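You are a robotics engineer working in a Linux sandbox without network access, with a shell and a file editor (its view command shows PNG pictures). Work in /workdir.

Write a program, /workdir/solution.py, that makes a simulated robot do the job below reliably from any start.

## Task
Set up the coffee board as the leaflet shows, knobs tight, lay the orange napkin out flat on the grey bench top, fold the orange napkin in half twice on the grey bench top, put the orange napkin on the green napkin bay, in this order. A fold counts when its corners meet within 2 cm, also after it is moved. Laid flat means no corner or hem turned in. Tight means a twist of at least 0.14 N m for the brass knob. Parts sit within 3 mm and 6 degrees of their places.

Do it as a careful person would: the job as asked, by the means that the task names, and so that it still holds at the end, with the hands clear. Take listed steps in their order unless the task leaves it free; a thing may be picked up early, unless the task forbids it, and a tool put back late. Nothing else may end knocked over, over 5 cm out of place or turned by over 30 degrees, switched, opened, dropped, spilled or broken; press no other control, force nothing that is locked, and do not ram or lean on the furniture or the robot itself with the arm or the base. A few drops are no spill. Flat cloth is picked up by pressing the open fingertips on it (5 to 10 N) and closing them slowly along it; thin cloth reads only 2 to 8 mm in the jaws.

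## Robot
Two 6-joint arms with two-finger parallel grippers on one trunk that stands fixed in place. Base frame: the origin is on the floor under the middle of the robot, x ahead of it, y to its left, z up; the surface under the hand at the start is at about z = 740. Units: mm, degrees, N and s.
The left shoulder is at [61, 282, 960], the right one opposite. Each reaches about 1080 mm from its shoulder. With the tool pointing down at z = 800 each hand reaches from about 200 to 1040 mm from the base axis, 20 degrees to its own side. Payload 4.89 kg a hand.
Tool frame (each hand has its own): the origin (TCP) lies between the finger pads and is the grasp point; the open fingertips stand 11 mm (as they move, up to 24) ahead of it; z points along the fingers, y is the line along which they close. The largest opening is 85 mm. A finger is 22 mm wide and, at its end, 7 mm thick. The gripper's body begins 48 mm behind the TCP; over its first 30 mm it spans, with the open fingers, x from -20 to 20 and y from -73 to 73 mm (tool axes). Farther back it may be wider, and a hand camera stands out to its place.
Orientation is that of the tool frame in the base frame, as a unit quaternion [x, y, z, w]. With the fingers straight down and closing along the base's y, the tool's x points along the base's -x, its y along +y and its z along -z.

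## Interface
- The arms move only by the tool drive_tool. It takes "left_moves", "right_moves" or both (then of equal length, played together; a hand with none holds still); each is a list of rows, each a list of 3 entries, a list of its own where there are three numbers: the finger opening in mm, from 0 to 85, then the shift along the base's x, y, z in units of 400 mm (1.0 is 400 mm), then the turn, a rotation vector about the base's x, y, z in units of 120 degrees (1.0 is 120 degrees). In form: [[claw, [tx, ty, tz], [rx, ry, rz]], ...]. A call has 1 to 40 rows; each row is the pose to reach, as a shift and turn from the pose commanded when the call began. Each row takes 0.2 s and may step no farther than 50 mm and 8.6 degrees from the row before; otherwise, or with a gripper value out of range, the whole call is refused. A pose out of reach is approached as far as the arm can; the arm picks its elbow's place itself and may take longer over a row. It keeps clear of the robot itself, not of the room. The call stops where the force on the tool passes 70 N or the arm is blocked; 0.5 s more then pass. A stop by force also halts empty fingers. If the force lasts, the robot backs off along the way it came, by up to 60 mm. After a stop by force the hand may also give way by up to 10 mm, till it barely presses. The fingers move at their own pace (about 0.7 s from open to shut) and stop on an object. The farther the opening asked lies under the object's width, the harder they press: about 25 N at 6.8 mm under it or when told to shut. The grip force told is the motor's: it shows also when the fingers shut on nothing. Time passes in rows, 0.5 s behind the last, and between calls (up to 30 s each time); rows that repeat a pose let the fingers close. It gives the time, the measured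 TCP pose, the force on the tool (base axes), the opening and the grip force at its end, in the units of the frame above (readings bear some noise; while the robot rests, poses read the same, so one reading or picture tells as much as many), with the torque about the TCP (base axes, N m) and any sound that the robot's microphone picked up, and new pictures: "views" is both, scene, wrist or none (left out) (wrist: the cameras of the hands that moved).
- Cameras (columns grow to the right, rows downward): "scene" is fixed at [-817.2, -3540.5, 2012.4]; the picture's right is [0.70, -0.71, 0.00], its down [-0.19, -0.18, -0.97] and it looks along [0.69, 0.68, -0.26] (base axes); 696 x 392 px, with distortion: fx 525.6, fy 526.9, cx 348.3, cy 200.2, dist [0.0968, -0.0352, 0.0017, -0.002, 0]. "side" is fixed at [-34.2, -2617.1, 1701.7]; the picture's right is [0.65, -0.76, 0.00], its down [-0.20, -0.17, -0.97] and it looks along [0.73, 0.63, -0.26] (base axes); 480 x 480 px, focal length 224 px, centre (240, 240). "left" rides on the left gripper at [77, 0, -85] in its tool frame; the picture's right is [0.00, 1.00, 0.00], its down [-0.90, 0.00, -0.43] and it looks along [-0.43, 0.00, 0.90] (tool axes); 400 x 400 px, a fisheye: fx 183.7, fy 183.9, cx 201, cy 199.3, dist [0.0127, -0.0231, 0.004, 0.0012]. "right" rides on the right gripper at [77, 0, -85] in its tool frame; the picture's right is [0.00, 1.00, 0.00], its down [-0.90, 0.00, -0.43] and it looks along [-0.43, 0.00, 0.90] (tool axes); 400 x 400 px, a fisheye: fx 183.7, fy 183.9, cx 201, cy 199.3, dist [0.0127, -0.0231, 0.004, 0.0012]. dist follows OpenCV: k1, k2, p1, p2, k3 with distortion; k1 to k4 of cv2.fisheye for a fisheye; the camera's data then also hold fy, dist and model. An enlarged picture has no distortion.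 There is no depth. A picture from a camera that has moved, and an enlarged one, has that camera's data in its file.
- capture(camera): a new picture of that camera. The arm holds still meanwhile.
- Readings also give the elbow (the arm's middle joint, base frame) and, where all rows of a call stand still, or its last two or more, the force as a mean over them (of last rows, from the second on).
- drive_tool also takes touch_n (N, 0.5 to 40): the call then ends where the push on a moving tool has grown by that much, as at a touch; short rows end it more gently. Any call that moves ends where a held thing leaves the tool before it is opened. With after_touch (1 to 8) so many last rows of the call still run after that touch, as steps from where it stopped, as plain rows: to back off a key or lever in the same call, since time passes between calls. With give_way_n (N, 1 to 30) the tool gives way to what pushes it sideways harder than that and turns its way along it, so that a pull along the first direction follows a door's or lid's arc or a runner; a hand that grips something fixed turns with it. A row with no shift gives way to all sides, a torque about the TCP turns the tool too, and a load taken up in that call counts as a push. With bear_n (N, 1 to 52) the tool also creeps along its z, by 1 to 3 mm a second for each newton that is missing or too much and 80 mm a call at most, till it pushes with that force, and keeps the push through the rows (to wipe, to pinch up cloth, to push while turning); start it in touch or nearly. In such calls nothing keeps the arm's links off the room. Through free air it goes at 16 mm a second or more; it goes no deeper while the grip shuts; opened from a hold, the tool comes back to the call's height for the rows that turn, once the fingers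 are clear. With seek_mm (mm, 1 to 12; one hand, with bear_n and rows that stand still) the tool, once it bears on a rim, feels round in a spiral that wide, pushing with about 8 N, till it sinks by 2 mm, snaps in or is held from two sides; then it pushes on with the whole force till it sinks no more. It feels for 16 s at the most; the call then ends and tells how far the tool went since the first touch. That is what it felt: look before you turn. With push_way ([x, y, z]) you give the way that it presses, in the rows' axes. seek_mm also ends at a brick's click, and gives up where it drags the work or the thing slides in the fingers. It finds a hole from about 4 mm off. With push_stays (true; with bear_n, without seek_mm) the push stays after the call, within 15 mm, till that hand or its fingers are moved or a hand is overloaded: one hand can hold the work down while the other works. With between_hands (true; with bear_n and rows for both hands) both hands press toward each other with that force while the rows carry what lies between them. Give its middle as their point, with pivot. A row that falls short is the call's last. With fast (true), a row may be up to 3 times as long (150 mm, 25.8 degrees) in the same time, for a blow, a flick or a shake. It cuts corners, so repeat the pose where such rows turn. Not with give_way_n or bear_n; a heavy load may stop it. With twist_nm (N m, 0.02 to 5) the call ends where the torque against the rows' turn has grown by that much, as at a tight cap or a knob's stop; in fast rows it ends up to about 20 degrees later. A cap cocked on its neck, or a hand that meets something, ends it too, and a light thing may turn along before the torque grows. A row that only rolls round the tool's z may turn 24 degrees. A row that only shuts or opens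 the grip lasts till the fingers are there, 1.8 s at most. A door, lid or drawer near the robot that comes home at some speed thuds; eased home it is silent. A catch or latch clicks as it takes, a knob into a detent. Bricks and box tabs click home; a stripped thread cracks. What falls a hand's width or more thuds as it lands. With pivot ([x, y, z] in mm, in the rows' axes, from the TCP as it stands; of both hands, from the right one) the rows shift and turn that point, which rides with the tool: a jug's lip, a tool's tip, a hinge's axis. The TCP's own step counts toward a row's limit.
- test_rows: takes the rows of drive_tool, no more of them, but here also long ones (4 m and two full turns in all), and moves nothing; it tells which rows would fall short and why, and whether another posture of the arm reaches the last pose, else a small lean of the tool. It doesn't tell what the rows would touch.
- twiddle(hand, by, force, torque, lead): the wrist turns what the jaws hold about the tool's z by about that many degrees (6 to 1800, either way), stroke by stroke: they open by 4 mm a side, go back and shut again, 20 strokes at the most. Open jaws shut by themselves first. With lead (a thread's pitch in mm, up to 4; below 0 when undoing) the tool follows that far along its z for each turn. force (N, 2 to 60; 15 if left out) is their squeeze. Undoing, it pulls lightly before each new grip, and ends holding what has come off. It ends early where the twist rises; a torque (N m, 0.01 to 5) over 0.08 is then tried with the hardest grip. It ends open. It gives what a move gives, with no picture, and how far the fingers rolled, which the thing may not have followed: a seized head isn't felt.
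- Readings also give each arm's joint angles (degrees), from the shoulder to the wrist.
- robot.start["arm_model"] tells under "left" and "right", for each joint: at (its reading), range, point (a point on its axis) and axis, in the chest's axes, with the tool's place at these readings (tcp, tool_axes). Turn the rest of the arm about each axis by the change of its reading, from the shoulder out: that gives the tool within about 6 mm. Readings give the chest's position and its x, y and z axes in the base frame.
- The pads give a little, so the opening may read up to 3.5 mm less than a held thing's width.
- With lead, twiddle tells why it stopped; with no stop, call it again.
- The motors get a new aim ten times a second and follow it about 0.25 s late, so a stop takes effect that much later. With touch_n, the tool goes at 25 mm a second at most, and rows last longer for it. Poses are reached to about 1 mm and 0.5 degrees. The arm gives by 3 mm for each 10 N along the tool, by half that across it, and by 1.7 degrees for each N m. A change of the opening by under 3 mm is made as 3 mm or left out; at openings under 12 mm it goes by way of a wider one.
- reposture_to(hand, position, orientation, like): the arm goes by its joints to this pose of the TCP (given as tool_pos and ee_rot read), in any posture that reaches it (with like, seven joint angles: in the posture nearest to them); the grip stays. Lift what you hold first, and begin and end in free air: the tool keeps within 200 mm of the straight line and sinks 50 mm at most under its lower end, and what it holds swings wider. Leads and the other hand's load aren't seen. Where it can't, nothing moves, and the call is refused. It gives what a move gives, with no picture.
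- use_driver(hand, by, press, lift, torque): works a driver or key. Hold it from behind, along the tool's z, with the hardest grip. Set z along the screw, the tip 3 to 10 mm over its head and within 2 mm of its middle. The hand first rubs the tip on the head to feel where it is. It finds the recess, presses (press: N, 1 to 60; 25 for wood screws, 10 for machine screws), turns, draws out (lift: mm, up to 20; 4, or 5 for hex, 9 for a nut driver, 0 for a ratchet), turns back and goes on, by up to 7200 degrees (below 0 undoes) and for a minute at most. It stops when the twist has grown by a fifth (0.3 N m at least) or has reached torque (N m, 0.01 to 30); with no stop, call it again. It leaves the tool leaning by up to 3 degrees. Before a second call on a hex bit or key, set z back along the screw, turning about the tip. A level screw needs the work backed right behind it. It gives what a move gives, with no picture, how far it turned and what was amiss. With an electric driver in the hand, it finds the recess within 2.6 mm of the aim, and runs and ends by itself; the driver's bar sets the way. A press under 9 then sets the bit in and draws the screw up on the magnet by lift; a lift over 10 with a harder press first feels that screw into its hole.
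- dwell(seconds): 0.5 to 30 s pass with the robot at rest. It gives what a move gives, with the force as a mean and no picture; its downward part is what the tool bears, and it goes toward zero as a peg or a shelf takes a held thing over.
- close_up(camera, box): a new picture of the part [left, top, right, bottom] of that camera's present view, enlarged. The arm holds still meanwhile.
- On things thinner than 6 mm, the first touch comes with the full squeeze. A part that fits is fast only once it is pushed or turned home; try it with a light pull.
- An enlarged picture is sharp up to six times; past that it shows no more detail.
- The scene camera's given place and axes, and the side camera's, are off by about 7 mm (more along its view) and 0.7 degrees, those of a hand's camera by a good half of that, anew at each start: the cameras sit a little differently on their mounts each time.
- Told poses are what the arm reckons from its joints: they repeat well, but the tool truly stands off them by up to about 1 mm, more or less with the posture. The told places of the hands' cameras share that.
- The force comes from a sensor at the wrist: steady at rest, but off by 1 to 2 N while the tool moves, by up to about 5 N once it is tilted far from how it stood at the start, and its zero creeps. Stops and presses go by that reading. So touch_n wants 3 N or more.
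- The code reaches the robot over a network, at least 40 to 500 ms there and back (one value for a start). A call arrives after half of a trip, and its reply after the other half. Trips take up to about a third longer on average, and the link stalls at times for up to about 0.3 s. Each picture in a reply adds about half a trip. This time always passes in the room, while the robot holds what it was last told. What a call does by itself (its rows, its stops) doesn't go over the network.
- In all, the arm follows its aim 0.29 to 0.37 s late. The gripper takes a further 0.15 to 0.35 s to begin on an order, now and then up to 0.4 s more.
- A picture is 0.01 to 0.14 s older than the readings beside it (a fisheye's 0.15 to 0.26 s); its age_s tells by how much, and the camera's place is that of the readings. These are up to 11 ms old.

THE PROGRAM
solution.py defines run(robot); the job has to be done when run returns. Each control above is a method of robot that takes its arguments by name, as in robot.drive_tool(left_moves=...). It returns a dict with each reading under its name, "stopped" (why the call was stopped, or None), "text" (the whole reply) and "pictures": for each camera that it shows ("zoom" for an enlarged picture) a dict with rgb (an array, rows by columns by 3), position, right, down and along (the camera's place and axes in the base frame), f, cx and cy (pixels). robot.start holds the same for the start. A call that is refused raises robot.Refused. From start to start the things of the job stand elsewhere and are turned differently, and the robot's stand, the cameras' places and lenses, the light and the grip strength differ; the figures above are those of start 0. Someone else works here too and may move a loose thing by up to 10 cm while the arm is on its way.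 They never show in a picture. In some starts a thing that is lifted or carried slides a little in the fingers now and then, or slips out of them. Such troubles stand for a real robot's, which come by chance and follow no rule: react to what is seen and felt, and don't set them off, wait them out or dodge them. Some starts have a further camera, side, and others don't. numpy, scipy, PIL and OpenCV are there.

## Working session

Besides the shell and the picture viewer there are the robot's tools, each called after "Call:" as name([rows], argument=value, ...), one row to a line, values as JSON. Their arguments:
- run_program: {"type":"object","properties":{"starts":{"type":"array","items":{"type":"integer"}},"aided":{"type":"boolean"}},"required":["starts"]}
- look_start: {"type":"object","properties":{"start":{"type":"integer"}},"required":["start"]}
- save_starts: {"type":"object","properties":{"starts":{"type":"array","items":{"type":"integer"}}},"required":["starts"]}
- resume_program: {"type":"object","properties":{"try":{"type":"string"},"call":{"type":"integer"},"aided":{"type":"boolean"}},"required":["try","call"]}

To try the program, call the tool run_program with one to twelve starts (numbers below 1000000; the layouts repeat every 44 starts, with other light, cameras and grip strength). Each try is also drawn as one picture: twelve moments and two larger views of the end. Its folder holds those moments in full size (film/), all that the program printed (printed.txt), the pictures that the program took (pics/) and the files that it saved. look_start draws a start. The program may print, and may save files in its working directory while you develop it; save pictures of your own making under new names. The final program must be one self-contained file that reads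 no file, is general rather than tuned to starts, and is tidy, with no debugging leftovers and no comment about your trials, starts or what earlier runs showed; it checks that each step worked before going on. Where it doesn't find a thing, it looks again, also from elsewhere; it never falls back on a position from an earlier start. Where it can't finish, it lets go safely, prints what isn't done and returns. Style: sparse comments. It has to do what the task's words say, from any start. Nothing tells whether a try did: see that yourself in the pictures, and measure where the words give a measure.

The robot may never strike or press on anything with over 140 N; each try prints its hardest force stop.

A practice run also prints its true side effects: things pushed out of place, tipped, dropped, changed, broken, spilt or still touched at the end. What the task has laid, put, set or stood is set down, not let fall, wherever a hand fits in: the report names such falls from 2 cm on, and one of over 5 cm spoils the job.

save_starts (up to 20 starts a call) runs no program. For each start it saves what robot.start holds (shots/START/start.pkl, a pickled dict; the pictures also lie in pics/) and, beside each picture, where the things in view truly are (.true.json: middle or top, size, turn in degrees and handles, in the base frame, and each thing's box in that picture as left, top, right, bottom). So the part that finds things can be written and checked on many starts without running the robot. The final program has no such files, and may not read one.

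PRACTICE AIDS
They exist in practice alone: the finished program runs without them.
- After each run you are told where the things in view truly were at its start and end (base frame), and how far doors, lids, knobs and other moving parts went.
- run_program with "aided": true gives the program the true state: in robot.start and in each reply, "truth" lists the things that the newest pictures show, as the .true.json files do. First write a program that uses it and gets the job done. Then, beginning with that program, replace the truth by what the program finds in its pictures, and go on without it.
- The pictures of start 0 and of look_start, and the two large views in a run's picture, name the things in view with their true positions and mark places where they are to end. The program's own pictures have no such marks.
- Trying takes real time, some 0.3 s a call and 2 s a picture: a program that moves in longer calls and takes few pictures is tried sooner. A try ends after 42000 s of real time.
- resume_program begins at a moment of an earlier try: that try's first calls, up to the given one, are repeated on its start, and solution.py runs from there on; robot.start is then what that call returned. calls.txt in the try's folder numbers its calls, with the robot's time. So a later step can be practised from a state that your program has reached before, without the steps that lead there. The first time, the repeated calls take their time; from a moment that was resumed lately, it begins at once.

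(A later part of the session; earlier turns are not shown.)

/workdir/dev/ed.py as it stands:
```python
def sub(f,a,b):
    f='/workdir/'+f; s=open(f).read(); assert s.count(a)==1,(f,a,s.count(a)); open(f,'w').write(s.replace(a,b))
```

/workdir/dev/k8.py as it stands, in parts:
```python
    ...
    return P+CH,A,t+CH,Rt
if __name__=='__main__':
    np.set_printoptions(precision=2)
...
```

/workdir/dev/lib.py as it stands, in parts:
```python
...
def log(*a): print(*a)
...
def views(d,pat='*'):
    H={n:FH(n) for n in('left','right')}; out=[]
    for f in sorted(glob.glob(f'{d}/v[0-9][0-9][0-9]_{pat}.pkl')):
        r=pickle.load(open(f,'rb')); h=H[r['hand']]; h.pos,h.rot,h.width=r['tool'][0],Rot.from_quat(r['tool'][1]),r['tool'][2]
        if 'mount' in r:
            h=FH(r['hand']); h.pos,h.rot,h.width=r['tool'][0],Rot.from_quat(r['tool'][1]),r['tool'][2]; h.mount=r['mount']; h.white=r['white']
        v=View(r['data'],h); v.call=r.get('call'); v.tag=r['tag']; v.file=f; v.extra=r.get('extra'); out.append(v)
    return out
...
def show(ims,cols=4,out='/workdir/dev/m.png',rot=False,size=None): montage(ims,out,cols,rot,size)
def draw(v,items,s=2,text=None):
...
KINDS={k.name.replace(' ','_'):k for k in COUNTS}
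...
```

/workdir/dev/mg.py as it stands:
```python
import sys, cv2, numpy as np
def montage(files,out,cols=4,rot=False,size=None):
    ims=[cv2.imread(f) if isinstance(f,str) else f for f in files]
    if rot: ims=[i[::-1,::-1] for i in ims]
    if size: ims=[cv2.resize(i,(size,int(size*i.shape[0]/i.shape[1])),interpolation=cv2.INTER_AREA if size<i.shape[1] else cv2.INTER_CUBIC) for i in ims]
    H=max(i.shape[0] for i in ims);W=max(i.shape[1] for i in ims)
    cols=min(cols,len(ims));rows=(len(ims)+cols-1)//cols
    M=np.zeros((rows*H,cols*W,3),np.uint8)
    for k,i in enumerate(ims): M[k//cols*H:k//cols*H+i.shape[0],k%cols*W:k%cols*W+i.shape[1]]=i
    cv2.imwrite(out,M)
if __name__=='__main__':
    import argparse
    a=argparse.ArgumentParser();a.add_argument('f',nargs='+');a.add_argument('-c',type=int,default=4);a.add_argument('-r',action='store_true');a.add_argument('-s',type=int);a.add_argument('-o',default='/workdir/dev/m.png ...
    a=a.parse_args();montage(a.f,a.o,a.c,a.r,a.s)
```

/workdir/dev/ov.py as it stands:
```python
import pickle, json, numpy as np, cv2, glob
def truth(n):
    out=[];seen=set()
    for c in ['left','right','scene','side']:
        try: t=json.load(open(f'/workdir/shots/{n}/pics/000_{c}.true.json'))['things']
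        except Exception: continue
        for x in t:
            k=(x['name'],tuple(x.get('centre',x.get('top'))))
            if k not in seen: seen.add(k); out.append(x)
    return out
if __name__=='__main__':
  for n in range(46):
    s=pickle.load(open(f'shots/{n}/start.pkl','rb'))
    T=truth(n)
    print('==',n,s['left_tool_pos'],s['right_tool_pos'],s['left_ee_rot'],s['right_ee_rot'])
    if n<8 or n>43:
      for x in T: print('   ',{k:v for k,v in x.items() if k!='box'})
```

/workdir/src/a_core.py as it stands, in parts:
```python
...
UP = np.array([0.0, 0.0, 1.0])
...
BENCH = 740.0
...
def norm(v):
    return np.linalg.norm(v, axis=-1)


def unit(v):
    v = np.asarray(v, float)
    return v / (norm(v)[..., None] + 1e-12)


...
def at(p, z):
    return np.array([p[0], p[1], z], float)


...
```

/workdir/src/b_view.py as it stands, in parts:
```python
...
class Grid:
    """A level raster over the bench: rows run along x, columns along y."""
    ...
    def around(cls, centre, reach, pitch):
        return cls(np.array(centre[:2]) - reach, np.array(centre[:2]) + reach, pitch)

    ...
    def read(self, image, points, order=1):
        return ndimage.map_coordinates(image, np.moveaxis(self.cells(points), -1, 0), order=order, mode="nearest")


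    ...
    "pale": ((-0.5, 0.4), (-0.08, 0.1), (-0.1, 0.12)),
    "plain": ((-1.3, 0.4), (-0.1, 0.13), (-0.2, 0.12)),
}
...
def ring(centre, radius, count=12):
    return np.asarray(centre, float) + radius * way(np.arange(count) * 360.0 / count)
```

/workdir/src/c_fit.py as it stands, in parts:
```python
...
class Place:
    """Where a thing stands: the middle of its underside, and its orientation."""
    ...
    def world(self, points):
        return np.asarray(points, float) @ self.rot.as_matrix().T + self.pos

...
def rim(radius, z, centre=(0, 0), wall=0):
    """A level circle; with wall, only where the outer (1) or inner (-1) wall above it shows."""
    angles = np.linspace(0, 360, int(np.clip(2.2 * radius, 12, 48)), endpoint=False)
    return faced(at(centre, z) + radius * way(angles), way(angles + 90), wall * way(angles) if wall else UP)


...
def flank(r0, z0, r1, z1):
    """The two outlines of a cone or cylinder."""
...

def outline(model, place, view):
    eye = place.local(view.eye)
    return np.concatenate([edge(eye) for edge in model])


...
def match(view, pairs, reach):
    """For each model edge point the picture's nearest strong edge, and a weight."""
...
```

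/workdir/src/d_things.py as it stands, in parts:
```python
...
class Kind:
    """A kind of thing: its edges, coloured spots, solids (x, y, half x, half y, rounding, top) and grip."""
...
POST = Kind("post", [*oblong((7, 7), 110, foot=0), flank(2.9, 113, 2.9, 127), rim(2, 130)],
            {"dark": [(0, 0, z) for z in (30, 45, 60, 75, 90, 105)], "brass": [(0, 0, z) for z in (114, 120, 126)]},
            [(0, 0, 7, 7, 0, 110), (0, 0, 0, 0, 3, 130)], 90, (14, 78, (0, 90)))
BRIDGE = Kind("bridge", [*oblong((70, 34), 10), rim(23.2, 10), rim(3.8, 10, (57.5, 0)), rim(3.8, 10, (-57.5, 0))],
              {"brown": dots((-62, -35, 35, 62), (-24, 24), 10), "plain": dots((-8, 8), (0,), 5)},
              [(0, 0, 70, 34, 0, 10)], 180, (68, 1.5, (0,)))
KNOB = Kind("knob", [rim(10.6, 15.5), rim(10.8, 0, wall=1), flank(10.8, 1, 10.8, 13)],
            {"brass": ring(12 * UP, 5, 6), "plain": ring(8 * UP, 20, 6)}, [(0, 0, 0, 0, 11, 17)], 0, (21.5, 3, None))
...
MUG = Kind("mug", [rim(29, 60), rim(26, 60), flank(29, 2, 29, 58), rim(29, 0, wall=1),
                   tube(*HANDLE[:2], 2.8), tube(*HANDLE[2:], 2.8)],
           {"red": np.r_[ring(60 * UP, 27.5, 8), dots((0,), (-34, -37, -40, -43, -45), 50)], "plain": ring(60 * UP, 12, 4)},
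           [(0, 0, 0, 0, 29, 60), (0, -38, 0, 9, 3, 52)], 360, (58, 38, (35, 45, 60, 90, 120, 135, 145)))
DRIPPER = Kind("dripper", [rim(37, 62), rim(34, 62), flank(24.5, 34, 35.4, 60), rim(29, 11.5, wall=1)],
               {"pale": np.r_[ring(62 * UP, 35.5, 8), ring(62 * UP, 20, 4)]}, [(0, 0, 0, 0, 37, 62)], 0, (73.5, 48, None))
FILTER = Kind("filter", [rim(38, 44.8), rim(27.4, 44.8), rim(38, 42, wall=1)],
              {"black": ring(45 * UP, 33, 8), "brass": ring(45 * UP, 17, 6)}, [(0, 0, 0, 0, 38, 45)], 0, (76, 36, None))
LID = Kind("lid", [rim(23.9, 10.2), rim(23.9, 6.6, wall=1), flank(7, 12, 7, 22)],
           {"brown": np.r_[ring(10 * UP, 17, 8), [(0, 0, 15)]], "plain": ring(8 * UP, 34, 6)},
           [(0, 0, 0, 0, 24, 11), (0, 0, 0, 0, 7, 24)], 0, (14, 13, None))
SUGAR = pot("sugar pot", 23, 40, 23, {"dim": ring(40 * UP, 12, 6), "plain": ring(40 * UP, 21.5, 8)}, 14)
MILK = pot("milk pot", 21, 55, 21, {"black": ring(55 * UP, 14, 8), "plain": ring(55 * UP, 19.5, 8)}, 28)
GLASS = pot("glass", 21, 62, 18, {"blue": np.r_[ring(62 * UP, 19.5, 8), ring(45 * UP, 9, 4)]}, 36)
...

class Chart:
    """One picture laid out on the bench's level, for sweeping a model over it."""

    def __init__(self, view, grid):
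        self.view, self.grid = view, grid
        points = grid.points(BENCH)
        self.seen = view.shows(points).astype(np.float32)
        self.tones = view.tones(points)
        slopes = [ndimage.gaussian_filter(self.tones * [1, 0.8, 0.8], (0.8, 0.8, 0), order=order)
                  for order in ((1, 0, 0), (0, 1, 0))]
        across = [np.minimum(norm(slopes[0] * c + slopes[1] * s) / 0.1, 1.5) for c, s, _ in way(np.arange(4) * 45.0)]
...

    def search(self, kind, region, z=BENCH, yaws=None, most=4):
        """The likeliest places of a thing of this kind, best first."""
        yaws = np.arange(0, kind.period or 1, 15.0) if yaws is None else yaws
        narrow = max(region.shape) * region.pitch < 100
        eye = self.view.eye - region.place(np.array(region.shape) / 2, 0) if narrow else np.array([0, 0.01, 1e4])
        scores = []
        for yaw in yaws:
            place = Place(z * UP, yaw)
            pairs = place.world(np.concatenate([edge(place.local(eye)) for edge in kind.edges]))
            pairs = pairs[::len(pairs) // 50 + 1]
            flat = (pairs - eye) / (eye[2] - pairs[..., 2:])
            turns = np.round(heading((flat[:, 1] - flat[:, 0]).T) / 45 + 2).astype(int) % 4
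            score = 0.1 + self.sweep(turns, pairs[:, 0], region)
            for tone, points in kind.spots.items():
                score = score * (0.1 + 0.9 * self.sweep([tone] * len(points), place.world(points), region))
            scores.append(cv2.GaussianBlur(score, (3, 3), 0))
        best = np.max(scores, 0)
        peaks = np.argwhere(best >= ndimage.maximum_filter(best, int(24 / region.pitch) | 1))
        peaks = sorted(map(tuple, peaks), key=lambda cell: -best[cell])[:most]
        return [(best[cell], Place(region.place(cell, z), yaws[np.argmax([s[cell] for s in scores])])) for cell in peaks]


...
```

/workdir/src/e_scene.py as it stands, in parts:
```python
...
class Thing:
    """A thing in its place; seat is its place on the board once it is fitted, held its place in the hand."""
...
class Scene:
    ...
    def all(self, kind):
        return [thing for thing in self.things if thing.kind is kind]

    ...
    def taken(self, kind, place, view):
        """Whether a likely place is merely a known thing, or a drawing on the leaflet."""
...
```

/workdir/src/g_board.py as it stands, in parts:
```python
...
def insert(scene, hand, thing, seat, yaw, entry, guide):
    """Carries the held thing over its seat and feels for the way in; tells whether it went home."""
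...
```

Call:
run_program(starts=[28,29,31,34,36,37,39,40,41,42], aided=true)

```text
start 28: the program ran to its end; ended at 443 s after 241 calls; force stops 0; side effects: none; picture: runs/060_start28/film.png
truly, at the start (base frame, mm): coffee board middle [717.0, 329.0, 753.0], turned -89.0 degrees; stand bridge middle [742.0, 47.0, 745.0], turned -90.0 degrees; coffee dripper middle [500.0, 269.0, 771.0], turned -85.0 degrees; stand post middle [701.0, -101.0, 811.0], turned -85.0 degrees; stand post middle [706.0, -157.0, 811.0], turned -85.0 degrees; mesh filter middle [508.0, 368.0, 762.0], turned -87.0 degrees; enamel mug middle [507.0, 490.0, 770.0], turned -89.0 degrees; sugar pot middle [598.0, 584.0, 760.0], turned 23.0 degrees; milk pot middle [552.0, 145.0, 767.0], turned -64.0 degrees; small water glass middle [463.0, 63.0, 771.0], turned -132.0 degrees; sugar pot lid middle [509.0, 654.0, 752.0], turned 160.0 degrees; brass knob middle [873.0, -166.0, 748.0], turned -151.0 degrees; brass knob middle [756.0, -276.0, 748.0], turned -86.0 degrees; orange napkin middle [570.0, -62.0, 758.0], its own corners [[668.0, 21.0, 741.0], [655.0, -30.0, 742.0], [460.0, -106.0, 741.0], [473.0, -28.0, 741.0]], 28% lying open; grey bench top top [780.0, 150.0, 740.0], turned -90.0 degrees; green napkin bay top [716.0, 427.0, 748.0], turned -89.0 degrees
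truly, at the end (base frame, mm):

start 29: the program ran to its end; ended at 427 s after 226 calls; force stops 0; side effects: cof glass broken; cof jug was dropped, not set down; cof mug was dropped, not set down; cof bridge was dropped, not set down; cof sugar was dropped, not set down; picture: runs/060_start29/film.png
truly, at the start (base frame, mm): coffee board middle [702.0, 349.0, 753.0], turned -89.0 degrees; stand bridge middle [741.0, -9.0, 745.0], turned -87.0 degrees; coffee dripper middle [535.0, 274.0, 771.0], turned -93.0 degrees; stand post middle [865.0, -134.0, 811.0], turned -120.0 degrees; stand post middle [837.0, -183.0, 811.0], turned -120.0 degrees; mesh filter middle [539.0, 372.0, 762.0], turned -83.0 degrees; enamel mug middle [465.0, 476.0, 770.0], turned -17.0 degrees; sugar pot middle [655.0, 628.0, 760.0], turned -67.0 degrees; milk pot middle [510.0, 138.0, 767.0], turned -172.0 degrees; small water glass middle [589.0, 104.0, 771.0], turned 97.0 degrees; sugar pot lid middle [576.0, 647.0, 752.0], turned 43.0 degrees; brass knob middle [669.0, -205.0, 748.0], turned 49.0 degrees; brass knob middle [952.0, 13.0, 748.0], turned 174.0 degrees; orange napkin middle [576.0, -95.0, 757.0], its own corners [[661.0, 1.0, 741.0], [658.0, -54.0, 741.0], [486.0, -174.0, 741.0], [561.0, -94.0, 763.0]], 30% lying open; grey bench top top [780.0, 150.0, 740.0], turned -90.0 degrees; green napkin bay top [701.0, 447.0, 748.0], turned -89.0 degrees
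truly, at the end (base frame, mm):

start 31: the program ran to its end; ended at 517 s after 269 calls; force stops 0; side effects: none; picture: runs/060_start31/film.png
truly, at the start (base frame, mm): coffee board middle [695.0, 392.0, 753.0], turned -92.0 degrees; stand bridge middle [764.0, 85.0, 745.0], turned -80.0 degrees; coffee dripper middle [500.0, 316.0, 771.0], turned -9.0 degrees; stand post middle [881.0, 72.0, 811.0], turned -75.0 degrees; stand post middle [896.0, 18.0, 811.0], turned -75.0 degrees; mesh filter middle [520.0, 425.0, 762.0], turned -90.0 degrees; enamel mug middle [486.0, 519.0, 770.0], turned -96.0 degrees; sugar pot middle [451.0, 639.0, 760.0], turned 113.0 degrees; milk pot middle [467.0, 220.0, 767.0], turned -78.0 degrees; small water glass middle [541.0, 123.0, 771.0], turned -169.0 degrees; sugar pot lid middle [575.0, 737.0, 752.0], turned -42.0 degrees; brass knob middle [757.0, -144.0, 748.0], turned -88.0 degrees; orange napkin middle [611.0, -23.0, 753.0], its own corners [[698.0, 76.0, 741.0], [699.0, 11.0, 741.0], [503.0, -94.0, 741.0], [579.0, -13.0, 762.0]], 31% lying open; grey bench top top [780.0, 200.0, 740.0], turned -90.0 degrees; green napkin bay top [698.0, 490.0, 748.0], turned -92.0 degrees
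truly, at the end (base frame, mm): coffee board middle [695.0, 392.0, 753.0], turned -92.0 degrees; stand bridge middle [761.0, 85.0, 745.0], turned -81.0 degrees; coffee dripper middle [503.0, 369.0, 771.0], turned -26.0 degrees; stand post middle [881.0, 72.0, 811.0], turned -75.0 degrees; stand post middle [799.0, 64.0, 757.0], turned 64.0 degrees; mesh filter middle [475.0, 420.0, 761.0], turned -18.0 degrees; enamel mug middle [535.0, 418.0, 770.0], turned -95.0 degrees; sugar pot middle [528.0, 644.0, 760.0], turned 108.0 degrees; milk pot middle [437.0, 270.0, 761.0], turned -117.0 degrees; small water glass middle [621.0, 65.0, 760.0], turned -141.0 degrees; sugar pot lid middle [586.0, 743.0, 752.0], turned -63.0 degrees; brass knob middle [634.0, -94.0, 751.0], turned -35.0 degrees; brass knob middle [1034.0, -2.0, 748.0], turned 57.0 degrees; orange napkin middle [613.0, -25.0, 752.0], its own corners [[702.0, 72.0, 741.0], [701.0, 11.0, 741.0], [503.0, -94.0, 741.0], [580.0, -13.0, 763.0]], 30% lying open; grey bench top top [780.0, 200.0, 740.0], turned -90.0 degrees; green napkin bay top [699.0, 490.0, 748.0], turned -92.0 degrees

start 34: the program ran to its end; ended at 377 s after 204 calls; force stops 0; side effects: none; picture: runs/060_start34/film.png
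truly, at the start (base frame, mm): coffee board middle [690.0, 350.0, 753.0], turned -92.0 degrees; stand bridge middle [756.0, 14.0, 745.0], turned -64.0 degrees; coffee dripper middle [512.0, 205.0, 771.0], turned -98.0 degrees; stand post middle [903.0, -43.0, 811.0], turned -116.0 degrees; stand post middle [878.0, -94.0, 811.0], turned -116.0 degrees; mesh filter middle [501.0, 375.0, 762.0], turned -28.0 degrees; enamel mug middle [710.0, 672.0, 770.0], turned 129.0 degrees; sugar pot middle [487.0, 485.0, 760.0], turned 163.0 degrees; milk pot middle [619.0, 108.0, 767.0], turned -13.0 degrees; small water glass middle [499.0, 104.0, 771.0], turned -134.0 degrees; sugar pot lid middle [542.0, 728.0, 752.0], turned 93.0 degrees; brass knob middle [875.0, -194.0, 748.0], turned 154.0 degrees; brass knob middle [755.0, -241.0, 748.0], turned 88.0 degrees; orange napkin middle [602.0, -32.0, 752.0], its own corners [[685.0, 72.0, 741.0], [678.0, -5.0, 741.0], [496.0, -99.0, 748.0], [587.0, -19.0, 765.0]], 29% lying open; grey bench top top [780.0, 150.0, 740.0], turned -90.0 degrees; green napkin bay top [694.0, 448.0, 748.0], turned -92.0 degrees
truly, at the end (base frame, mm):

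start 36: the program ran to its end; ended at 471 s after 250 calls; force stops 0; side effects: none; picture: runs/060_start36/film.png
truly, at the start (base frame, mm): coffee board middle [763.0, 410.0, 753.0], turned -89.0 degrees; stand bridge middle [807.0, 79.0, 745.0], turned 78.0 degrees; coffee dripper middle [521.0, 276.0, 771.0], turned 72.0 degrees; stand post middle [730.0, -39.0, 811.0], turned -88.0 degrees; stand post middle [732.0, -95.0, 811.0], turned -88.0 degrees; mesh filter middle [562.0, 378.0, 762.0], turned -93.0 degrees; enamel mug middle [595.0, 523.0, 770.0], turned -80.0 degrees; sugar pot middle [567.0, 747.0, 760.0], turned -131.0 degrees; milk pot middle [523.0, 107.0, 767.0], turned -158.0 degrees; small water glass middle [621.0, 248.0, 771.0], turned -99.0 degrees; sugar pot lid middle [522.0, 667.0, 752.0], turned -23.0 degrees; brass knob middle [605.0, -137.0, 748.0], turned -154.0 degrees; brass knob middle [723.0, -238.0, 748.0], turned 74.0 degrees; orange napkin middle [640.0, 12.0, 754.0], its own corners [[731.0, 116.0, 743.0], [729.0, 46.0, 741.0], [527.0, -45.0, 750.0], [628.0, 31.0, 783.0]], 31% lying open; grey bench top top [830.0, 200.0, 740.0], turned -90.0 degrees; green napkin bay top [762.0, 508.0, 748.0], turned -89.0 degrees
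truly, at the end (base frame, mm): coffee board middle [763.0, 411.0, 753.0], turned -89.0 degrees; stand bridge middle [802.0, 81.0, 745.0], turned 78.0 degrees; coffee dripper middle [531.0, 277.0, 771.0], turned 78.0 degrees; stand post middle [730.0, -40.0, 811.0], turned -88.0 degrees; stand post middle [647.0, -80.0, 760.0], turned -100.0 degrees; mesh filter middle [605.0, 369.0, 761.0], turned -91.0 degrees; enamel mug middle [580.0, 611.0, 763.0], turned 169.0 degrees; sugar pot middle [575.0, 732.0, 760.0], turned -131.0 degrees; milk pot middle [-50.0, 551.0, 21.0], turned -28.0 degrees; small water glass middle [619.0, 153.0, 760.0], turned -88.0 degrees; sugar pot lid middle [535.0, 664.0, 752.0], turned -19.0 degrees; brass knob middle [584.0, -128.0, 751.0], turned -104.0 degrees; brass knob middle [724.0, -239.0, 748.0], turned 94.0 degrees; orange napkin middle [640.0, 11.0, 753.0], its own corners [[731.0, 116.0, 743.0], [729.0, 46.0, 741.0], [529.0, -46.0, 754.0], [633.0, 17.0, 777.0]], 30% lying open; grey bench top top [830.0, 200.0, 740.0], turned -90.0 degrees; green napkin bay top [762.0, 509.0, 748.0], turned -89.0 degrees

start 37: the program ran to its end; ended at 338 s after 197 calls; force stops 0; side effects: none; picture: runs/060_start37/film.png
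truly, at the start (base frame, mm): coffee board middle [750.0, 401.0, 753.0], turned -87.0 degrees; stand bridge middle [844.0, 113.0, 745.0], turned -94.0 degrees; coffee dripper middle [560.0, 374.0, 771.0], turned -83.0 degrees; stand post middle [840.0, -2.0, 811.0], turned -104.0 degrees; stand post middle [827.0, -56.0, 811.0], turned -104.0 degrees; mesh filter middle [556.0, 490.0, 762.0], turned -102.0 degrees; enamel mug middle [540.0, 609.0, 770.0], turned -97.0 degrees; sugar pot middle [586.0, 777.0, 760.0], turned 126.0 degrees; milk pot middle [586.0, 253.0, 767.0], turned 35.0 degrees; small water glass middle [531.0, 154.0, 771.0], turned -169.0 degrees; sugar pot lid middle [514.0, 693.0, 752.0], turned -26.0 degrees; brass knob middle [1020.0, -31.0, 748.0], turned 45.0 degrees; brass knob middle [631.0, -95.0, 748.0], turned -108.0 degrees; orange napkin middle [592.0, 21.0, 755.0], its own corners [[701.0, 96.0, 741.0], [691.0, 30.0, 741.0], [493.0, -3.0, 741.0], [573.0, 29.0, 759.0]], 29% lying open; grey bench top top [830.0, 250.0, 740.0], turned -90.0 degrees; green napkin bay top [746.0, 498.0, 748.0], turned -87.0 degrees
truly, at the end (base frame, mm): coffee board middle [750.0, 401.0, 753.0], turned -87.0 degrees; stand bridge middle [845.0, 127.0, 745.0], turned -97.0 degrees; coffee dripper middle [573.0, 372.0, 771.0], turned -80.0 degrees; stand post middle [840.0, -2.0, 811.0], turned -103.0 degrees; stand post middle [827.0, -56.0, 811.0], turned -103.0 degrees; mesh filter middle [557.0, 491.0, 762.0], turned -100.0 degrees; enamel mug middle [641.0, 648.0, 773.0], turned -51.0 degrees; sugar pot middle [597.0, 666.0, 760.0], turned -117.0 degrees; milk pot middle [535.0, 14.0, 762.0], turned -39.0 degrees; small water glass middle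 [489.0, 139.0, 759.0], turned -57.0 degrees; sugar pot lid middle [542.0, 702.0, 752.0], turned -31.0 degrees; brass knob middle [636.0, -77.0, 748.0], turned -94.0 degrees; orange napkin middle [589.0, 17.0, 753.0], its own corners [[701.0, 96.0, 741.0], [691.0, 30.0, 741.0], [491.0, -6.0, 741.0], [554.0, 2.0, 746.0]], 31% lying open; grey bench top top [830.0, 250.0, 740.0], turned -90.0 degrees; green napkin bay top [746.0, 498.0, 748.0], turned -87.0 degrees; post holder middle [833.0, -29.0, 752.0], turned -103.0 degrees

start 39: the program ran to its end; ended at 466 s after 231 calls; force stops 0; side effects: cof sugar was dropped, not set down; cof glass was dropped, not set down; cof mug was dropped, not set down; cof dripper was dropped, not set down; picture: runs/060_start39/film.png
truly, at the start (base frame, mm): coffee board middle [708.0, 427.0, 753.0], turned -90.0 degrees; stand bridge middle [797.0, 20.0, 745.0], turned -108.0 degrees; coffee dripper middle [535.0, 325.0, 771.0], turned 72.0 degrees; stand post middle [672.0, -66.0, 811.0], turned -105.0 degrees; stand post middle [658.0, -120.0, 811.0], turned -105.0 degrees; mesh filter middle [500.0, 431.0, 762.0], turned -11.0 degrees; enamel mug middle [514.0, 543.0, 770.0], turned -96.0 degrees; sugar pot middle [643.0, 696.0, 760.0], turned 5.0 degrees; milk pot middle [526.0, 189.0, 767.0], turned 5.0 degrees; small water glass middle [632.0, 156.0, 771.0], turned -40.0 degrees; sugar pot lid middle [563.0, 781.0, 752.0], turned -101.0 degrees; brass knob middle [749.0, -138.0, 748.0], turned 28.0 degrees; brass knob middle [859.0, -236.0, 748.0], turned -63.0 degrees; orange napkin middle [620.0, 7.0, 756.0], its own corners [[715.0, 91.0, 743.0], [711.0, 36.0, 744.0], [529.0, -48.0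, 741.0], [516.0, 67.0, 741.0]], 34% lying open; grey bench top top [780.0, 200.0, 740.0], turned -90.0 degrees; green napkin bay top [709.0, 525.0, 748.0], turned -90.0 degrees
truly, at the end (base frame, mm):

start 40: the program ran to its end; ended at 329 s after 187 calls; force stops 0; side effects: none; picture: runs/060_start40/film.png
truly, at the start (base frame, mm): coffee board middle [720.0, 391.0, 753.0], turned -91.0 degrees; stand bridge middle [749.0, 81.0, 745.0], turned -104.0 degrees; coffee dripper middle [551.0, 312.0, 771.0], turned -99.0 degrees; stand post middle [725.0, -79.0, 811.0], turned -65.0 degrees; stand post middle [748.0, -129.0, 811.0], turned -65.0 degrees; mesh filter middle [555.0, 469.0, 762.0], turned -167.0 degrees; enamel mug middle [527.0, 582.0, 770.0], turned 103.0 degrees; sugar pot middle [458.0, 485.0, 760.0], turned 164.0 degrees; milk pot middle [476.0, 217.0, 767.0], turned -118.0 degrees; small water glass middle [563.0, 133.0, 771.0], turned 12.0 degrees; sugar pot lid middle [602.0, 710.0, 752.0], turned -28.0 degrees; brass knob middle [832.0, -249.0, 748.0], turned -159.0 degrees; brass knob middle [873.0, -71.0, 748.0], turned 15.0 degrees; orange napkin middle [573.0, 10.0, 756.0], its own corners [[678.0, 100.0, 741.0], [666.0, 16.0, 741.0], [508.0, 2.0, 741.0], [558.0, 19.0, 765.0]], 29% lying open; grey bench top top [780.0, 200.0, 740.0], turned -90.0 degrees; green napkin bay top [722.0, 489.0, 748.0], turned -91.0 degrees
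truly, at the end (base frame, mm):

start 41: the program ran to its end; ended at 473 s after 222 calls; force stops 0; side effects: cof filter on the floor; picture: runs/060_start41/film.png
truly, at the start (base frame, mm): coffee board middle [704.0, 417.0, 753.0], turned -95.0 degrees; stand bridge middle [927.0, 9.0, 745.0], turned 135.0 degrees; coffee dripper middle [521.0, 376.0, 771.0], turned -92.0 degrees; stand post middle [726.0, 54.0, 811.0], turned -83.0 degrees; stand post middle [733.0, -2.0, 811.0], turned -83.0 degrees; mesh filter middle [510.0, 502.0, 762.0], turned 93.0 degrees; enamel mug middle [497.0, 612.0, 770.0], turned -91.0 degrees; sugar pot middle [627.0, 770.0, 760.0], turned -141.0 degrees; milk pot middle [534.0, 194.0, 767.0], turned -28.0 degrees; small water glass middle [521.0, 287.0, 771.0], turned 77.0 degrees; sugar pot lid middle [503.0, 770.0, 752.0], turned 102.0 degrees; brass knob middle [746.0, -114.0, 748.0], turned 136.0 degrees; brass knob middle [798.0, -8.0, 748.0], turned -112.0 degrees; orange napkin middle [602.0, 67.0, 756.0], its own corners [[685.0, 170.0, 741.0], [694.0, 106.0, 741.0], [497.0, -4.0, 749.0], [581.0, 95.0, 773.0]], 31% lying open; grey bench top top [780.0, 250.0, 740.0], turned -90.0 degrees; green napkin bay top [712.0, 515.0, 748.0], turned -95.0 degrees
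truly, at the end (base frame, mm): coffee board middle [704.0, 417.0, 753.0], turned -95.0 degrees; stand bridge middle [927.0, 9.0, 745.0], turned 135.0 degrees; coffee dripper middle [587.0, 443.0, 775.0], turned -82.0 degrees; stand post middle [726.0, 54.0, 811.0], turned -83.0 degrees; stand post middle [743.0, -82.0, 765.0], turned -75.0 degrees; mesh filter middle [917.0, 1218.0, 21.0], turned -81.0 degrees; enamel mug middle [534.0, 492.0, 763.0], turned 37.0 degrees; sugar pot middle [672.0, 764.0, 760.0], turned -135.0 degrees; milk pot middle [473.0, 375.0, 761.0], turned 80.0 degrees; small water glass middle [582.0, 197.0, 759.0], turned 31.0 degrees; sugar pot lid middle [516.0, 825.0, 752.0], turned 101.0 degrees; orange napkin middle [602.0, 67.0, 756.0], its own corners [[685.0, 170.0, 741.0], [694.0, 106.0, 741.0], [497.0, -4.0, 749.0], [581.0, 95.0, 773.0]], 31% lying open; grey bench top top [780.0, 250.0, 740.0], turned -90.0 degrees; green napkin bay top [712.0, 515.0, 748.0], turned -95.0 degrees

start 42: the program ran to its end; ended at 447 s after 210 calls; force stops 0; side effects: none; picture: runs/060_start42/film.png
truly, at the start (base frame, mm): coffee board middle [710.0, 339.0, 753.0], turned -89.0 degrees; stand bridge middle [742.0, 31.0, 745.0], turned 94.0 degrees; coffee dripper middle [537.0, 256.0, 771.0], turned 72.0 degrees; stand post middle [798.0, -81.0, 811.0], turned -89.0 degrees; stand post middle [799.0, -137.0, 811.0], turned -89.0 degrees; mesh filter middle [509.0, 381.0, 762.0], turned 17.0 degrees; enamel mug middle [532.0, 485.0, 770.0], turned 178.0 degrees; sugar pot middle [658.0, 623.0, 760.0], turned 19.0 degrees; milk pot middle [480.0, 126.0, 767.0], turned 156.0 degrees; small water glass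 middle [484.0, 49.0, 771.0], turned -39.0 degrees; sugar pot lid middle [527.0, 630.0, 752.0], turned -121.0 degrees; brass knob middle [789.0, -333.0, 748.0], turned -14.0 degrees; brass knob middle [962.0, -114.0, 748.0], turned -143.0 degrees; orange napkin middle [577.0, -83.0, 757.0], its own corners [[645.0, 22.0, 741.0], [645.0, -37.0, 741.0], [484.0, -158.0, 754.0], [540.0, -94.0, 765.0]], 28% lying open; grey bench top top [780.0, 150.0, 740.0], turned -90.0 degrees; green napkin bay top [708.0, 437.0, 748.0], turned -89.0 degrees
truly, at the end (base frame, mm):
```

```bash
cd /workdir; python3 - <<'E'
import glob,re,collections
T=collections.defaultdict(list)
for f in sorted(glob.glob('/workdir/runs/060_start*/log.txt')):
    for l in open(f):
        if l.startswith('EXC'): print(f,l[:100].strip())
        m=re.match(r'DROP (.*) (plain|tilted) \[(.*?)\] (.*)',l)
        if m:
            x=eval(m[4]); T[m[1],m[2]].append('-' if x is None else f"{x['tilt']}/{x['centre'][2]-740:.0f}")
for k in sorted(T): print(k,*T[k])
E
cat > dev/u1.py <<'E'
exec(open('/workdir/dev/lib.py').read())
ims=[]
for d in sorted(glob.glob('runs/060_start*')):
    vs=views(d,'fell_*')
    for v in vs[::3]: ims.append((v.tag,draw(v,[],1,f"{d[-2:]} {os.path.basename(v.file)[1:4]} {v.tag[5:]} {v.extra[0]['tilt']}")))
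ims.sort(key=lambda x:x[0]); print(len(ims))
show([i[1] for i in ims],9,size=210)
E
python3 dev/u1.py
```

```text
/workdir/runs/060_start28/log.txt EXC ^^^^^^^^^^^^^^^^
/workdir/runs/060_start31/log.txt EXC ^^^^^^^^^^^^^^^^
('bridge', 'plain') - 0/5 -
('bridge', 'tilted') - 0/5 - - -
('dripper', 'plain') 0/31 0/31 0/31
('dripper', 'tilted') 59/35 58/34 0/31 81/32 - 59/35 -
('filter', 'plain') - 56/21 0/22
('filter', 'tilted') 56/21 - - 56/21 -
('glass', 'plain') - 87/20 -
('glass', 'tilted') - 65/-60727 86/20 86/20 - 87/20 -
('knob', 'plain') - - 0/8 86/11 0/8
('knob', 'tilted') 86/11 - 86/11 - 180/8 86/11 - - - - 0/8 86/11 -
('lid', 'plain') 0/12 -
('lid', 'tilted') 0/12 0/12 0/12 - -
('milk pot', 'plain') 90/21 90/-719 89/22
('milk pot', 'tilted') 101/35 70/28 91/21 90/21 - 90/21 -
('mug', 'plain') - 90/23 90/33
('mug', 'tilted') - 90/26 90/23 90/23 90/23 -
('post', 'plain') - 0/71 -
('post', 'tilted') - 0/71 0/71 - - 0/71 -
('sugar pot', 'plain') 90/23 0/20 -
('sugar pot', 'tilted') - 0/20 0/20 90/23 - 0/20 90/23
37
```

View /workdir/dev/m.png

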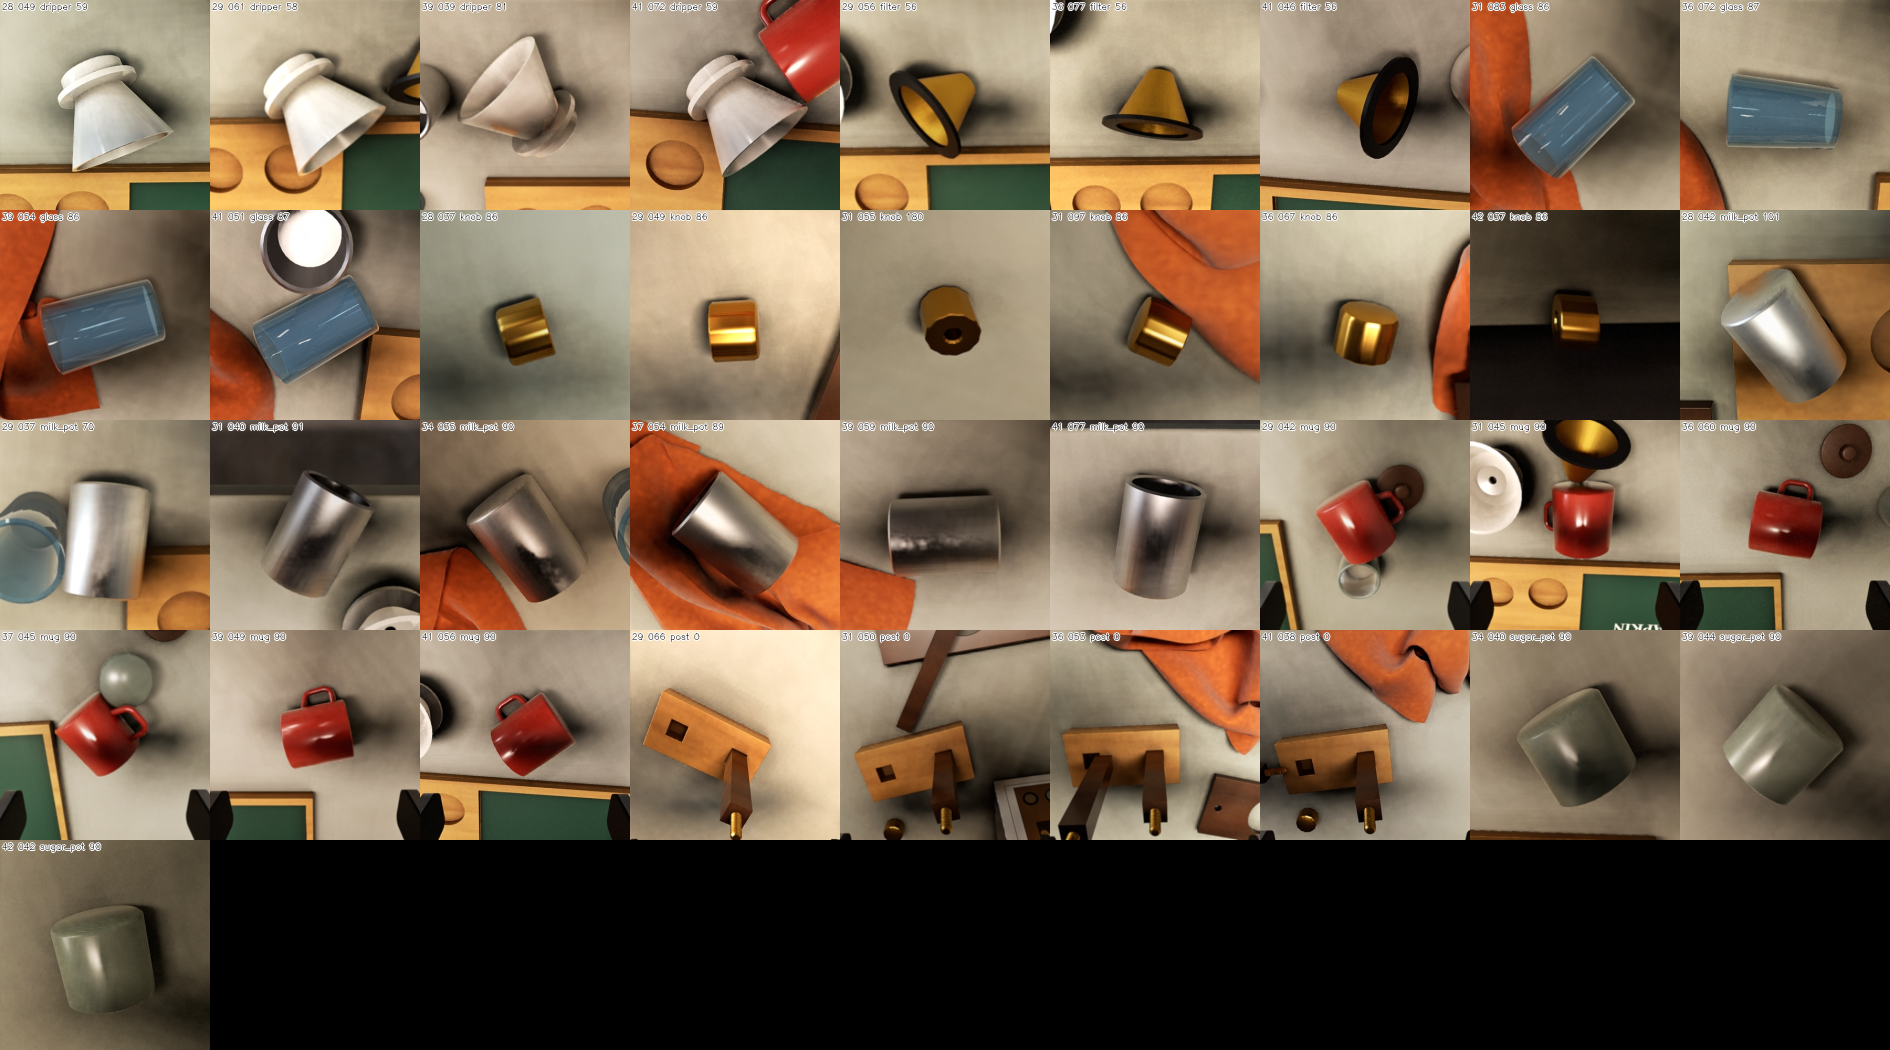

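```bash
cd /workdir && cp -r src /tmp/src059 && grep -A3 EXC runs/060_start{28,31}/log.txt | cut -c1-200 | head; cat dev/ed.py; python3 - <<'E'
import sys; sys.path.insert(0,'dev')
from ed import sub
sub('c_fit.py','''def outline(model, place, view):''','''def lathe(profile, marks):
    """The edges of a turned thing from any side; the profile runs from the foot up, and marks are further circles."""
    radii, heights = np.array(profile, float).T
    circles = [rim(*circle)(1e4 * UP) for circle in (*profile, *marks)]
    walls = [flank(*low, *high) for low, high in zip(profile, profile[1:]) if high[1] - low[1] > 8]

    def seen(eye):
        pairs = np.concatenate(circles + [wall(eye) for wall in walls])
        sight = pairs[:, :1] + unit(eye - pairs[:, :1]) * np.arange(1.5, 80, 1.5)[:, None]
        return pairs[(norm(sight[..., :2]) > np.interp(sight[..., 2], heights, radii, 0, 0) - 0.2).all(1)]
    return seen


def outline(model, place, view):''')
sub('d_things.py','''

class Chart:''','''

def all_round(kind, tone, profile, *marks):
    """The kind as it shows from any side, however it is turned about its axis."""
    radii, heights = np.array(profile, float).T
    spots = [ring(z * UP, 0.6 * np.interp(z, heights, radii), 4) for z in kind.height * np.array([0.25, 0.45, 0.65])]
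    return Kind(kind.name, [lathe(profile, marks)], {tone: np.concatenate(spots)}, [(0, 0, 0, 0, kind.radius, kind.height)],
                grip=(kind.width, kind.depth, None))


# How each part shows after a fall, and the leans at which it comes to rest.
FALLEN = {
    KNOB: (all_round(KNOB, "brass", [(10.8, 0.3), (10.8, 15.5)], (3.3, 0)), (0, 86, 180)),
    MUG: (all_round(MUG, "red", [(29, 0), (29, 60)], (26, 60)), (0, 90)),
    SUGAR: (all_round(SUGAR, "grey", [(23, 0), (23, 40)], (20, 40)), (0, 90)),
    MILK: (all_round(MILK, "grey", [(21, 0), (21, 55)], (18, 55)), (0, 90)),
    GLASS: (all_round(GLASS, "blue", [(18, 0), (21, 62)], (18, 62)), (0, 87)),
    FILTER: (all_round(FILTER, "brass", [(10, 0), (28.5, 42), (38, 42), (38, 44.8)], (27.4, 44.8)), (0, 56)),
    DRIPPER: (all_round(DRIPPER, "grey", [(22, 0), (22, 11.5), (29, 11.5), (29, 16), (19, 16), (37, 62)], (34, 62)), (0, 60, 81)),
    POST: (POST, (0, 78, 90)),
    LID: (LID, (0,)),
    BRIDGE: (BRIDGE, (0,)),
}


def resting(kind, lean):
    """The thing's place with its middle over the origin, leaning toward x."""
    tipped = Place(np.zeros(3), Rot.from_euler("y", lean, degrees=True))
    return Place(-at(tipped.world(kind.height / 2 * UP), tipped.world(kind.points)[:, 2].min() * (lean > 0)), tipped.rot)


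class Chart:''')
sub('b_view.py','''    "plain": ((-1.3''','''    "grey": ((-3.0, 0.6), (-0.12, 0.13), (-0.2, 0.15)),
    "plain": ((-1.3''')
sub('d_things.py','''    def search(self, kind, region, z=BENCH, yaws=None, most=4):
        """The likeliest places of a thing of this kind, best first."""
        yaws = np.arange(0, kind.period or 1, 15.0) if yaws is None else yaws''','''    def search(self, kind, region, z=BENCH, yaws=None, most=4, lean=0):
        """The likeliest places of a thing of this kind, best first."""
        yaws = np.arange(0, 360 if lean % 180 else kind.period or 1, 15.0) if yaws is None else yaws
        rest = resting(kind, lean)''')
sub('d_things.py','''            place = Place(z * UP, yaw)
''','''            place = Place(z * UP, yaw) * rest
''')
sub('d_things.py','''yaws[np.argmax([s[cell] for s in scores])])) for cell in peaks]''','''yaws[np.argmax([s[cell] for s in scores])]) * rest) for cell in peaks]''')
E
cat > dev/u2.py <<'E'
exec(open('/workdir/dev/lib.py').read())
import time
def cases():
    for d in sorted(glob.glob('runs/060_start*')):
        ws=views(d,'wide_*'); fs=views(d,'fell_*')
        for w in ws:
            n=int(os.path.basename(w.file)[1:4]); f=[v for v in fs if n<int(os.path.basename(v.file)[1:4])<=n+3 and v.tag[5:]==w.tag[5:]]
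            if len(f)==3 and w.tag!='wide_post': yield d[-2:],KINDS[w.tag[5:]],w,f
def scene_of(w):
    sc=Scene(None); sc.things=[Thing(KINDS[n.replace(' ','_')],Place(p,y)) for n,p,y in w.extra[1]]; sc.fronts=[421]; return sc
if __name__=='__main__':
  for d,kind,w,fs in sorted(cases(),key=lambda c:c[1].name):
    t=time.time(); shape,leans=FALLEN[kind]; sc=scene_of(w); c=np.array(w.extra[0]['centre'])
    chart=Chart(w,Grid.around(w.eye,330,2.0)); found=[]
    for lean in leans: found+=chart.search(shape,Grid.around(w.eye,220,3.0),most=8,lean=lean)
    found=[(s,p,norm(p.world(kind.height/2*UP)-c)) for s,p in sorted(found,key=lambda f:-f[0])]
    found=[f for f in found if not sc.taken(kind,Place(f[1].world(kind.height/2*UP)),w) or f[2]<25]
    print(d,kind.name,w.extra[0]['tilt'],'off',round(norm((c-w.eye)[:2])),[(round(float(s),2),round(p.lean),round(e)) for s,p,e in found[:4]],round(time.time()-t,1))
E
python3 dev/u2.py
```

```text
runs/060_start28/log.txt:EXC ^^^^^^^^^^^^^^^^
runs/060_start28/log.txt-  File "solution.py", line 1108, in take
runs/060_start28/log.txt-    refind(scene, thing)
runs/060_start28/log.txt-    ~~~~~~^^^^^^^^^^^^^^
--
runs/060_start31/log.txt:EXC ^^^^^^^^^^^^^^^^
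runs/060_start31/log.txt-  File "solution.py", line 1108, in take
runs/060_start31/log.txt-    refind(scene, thing)
runs/060_start31/log.txt-    ~~~~~~^^^^^^^^^^^^^^
def sub(f,a,b):
    f='/workdir/'+f; s=open(f).read(); assert s.count(a)==1,(f,a,s.count(a)); open(f,'w').write(s.replace(a,b))Traceback (most recent call last):
  File "<stdin>", line 3, in <module>
  File "/workdir/dev/ed.py", line 2, in sub
    f='/workdir/'+f; s=open(f).read(); assert s.count(a)==1,(f,a,s.count(a)); open(f,'w').write(s.replace(a,b))
                       ~~~~^^^
FileNotFoundError: [Errno 2] No such file or directory: '/workdir/c_fit.py'
Traceback (most recent call last):
  File "/workdir/dev/u2.py", line 13, in <module>
    t=time.time(); shape,leans=FALLEN[kind]; sc=scene_of(w); c=np.array(w.extra[0]['centre'])
                               ^^^^^^
NameError: name 'FALLEN' is not defined
```

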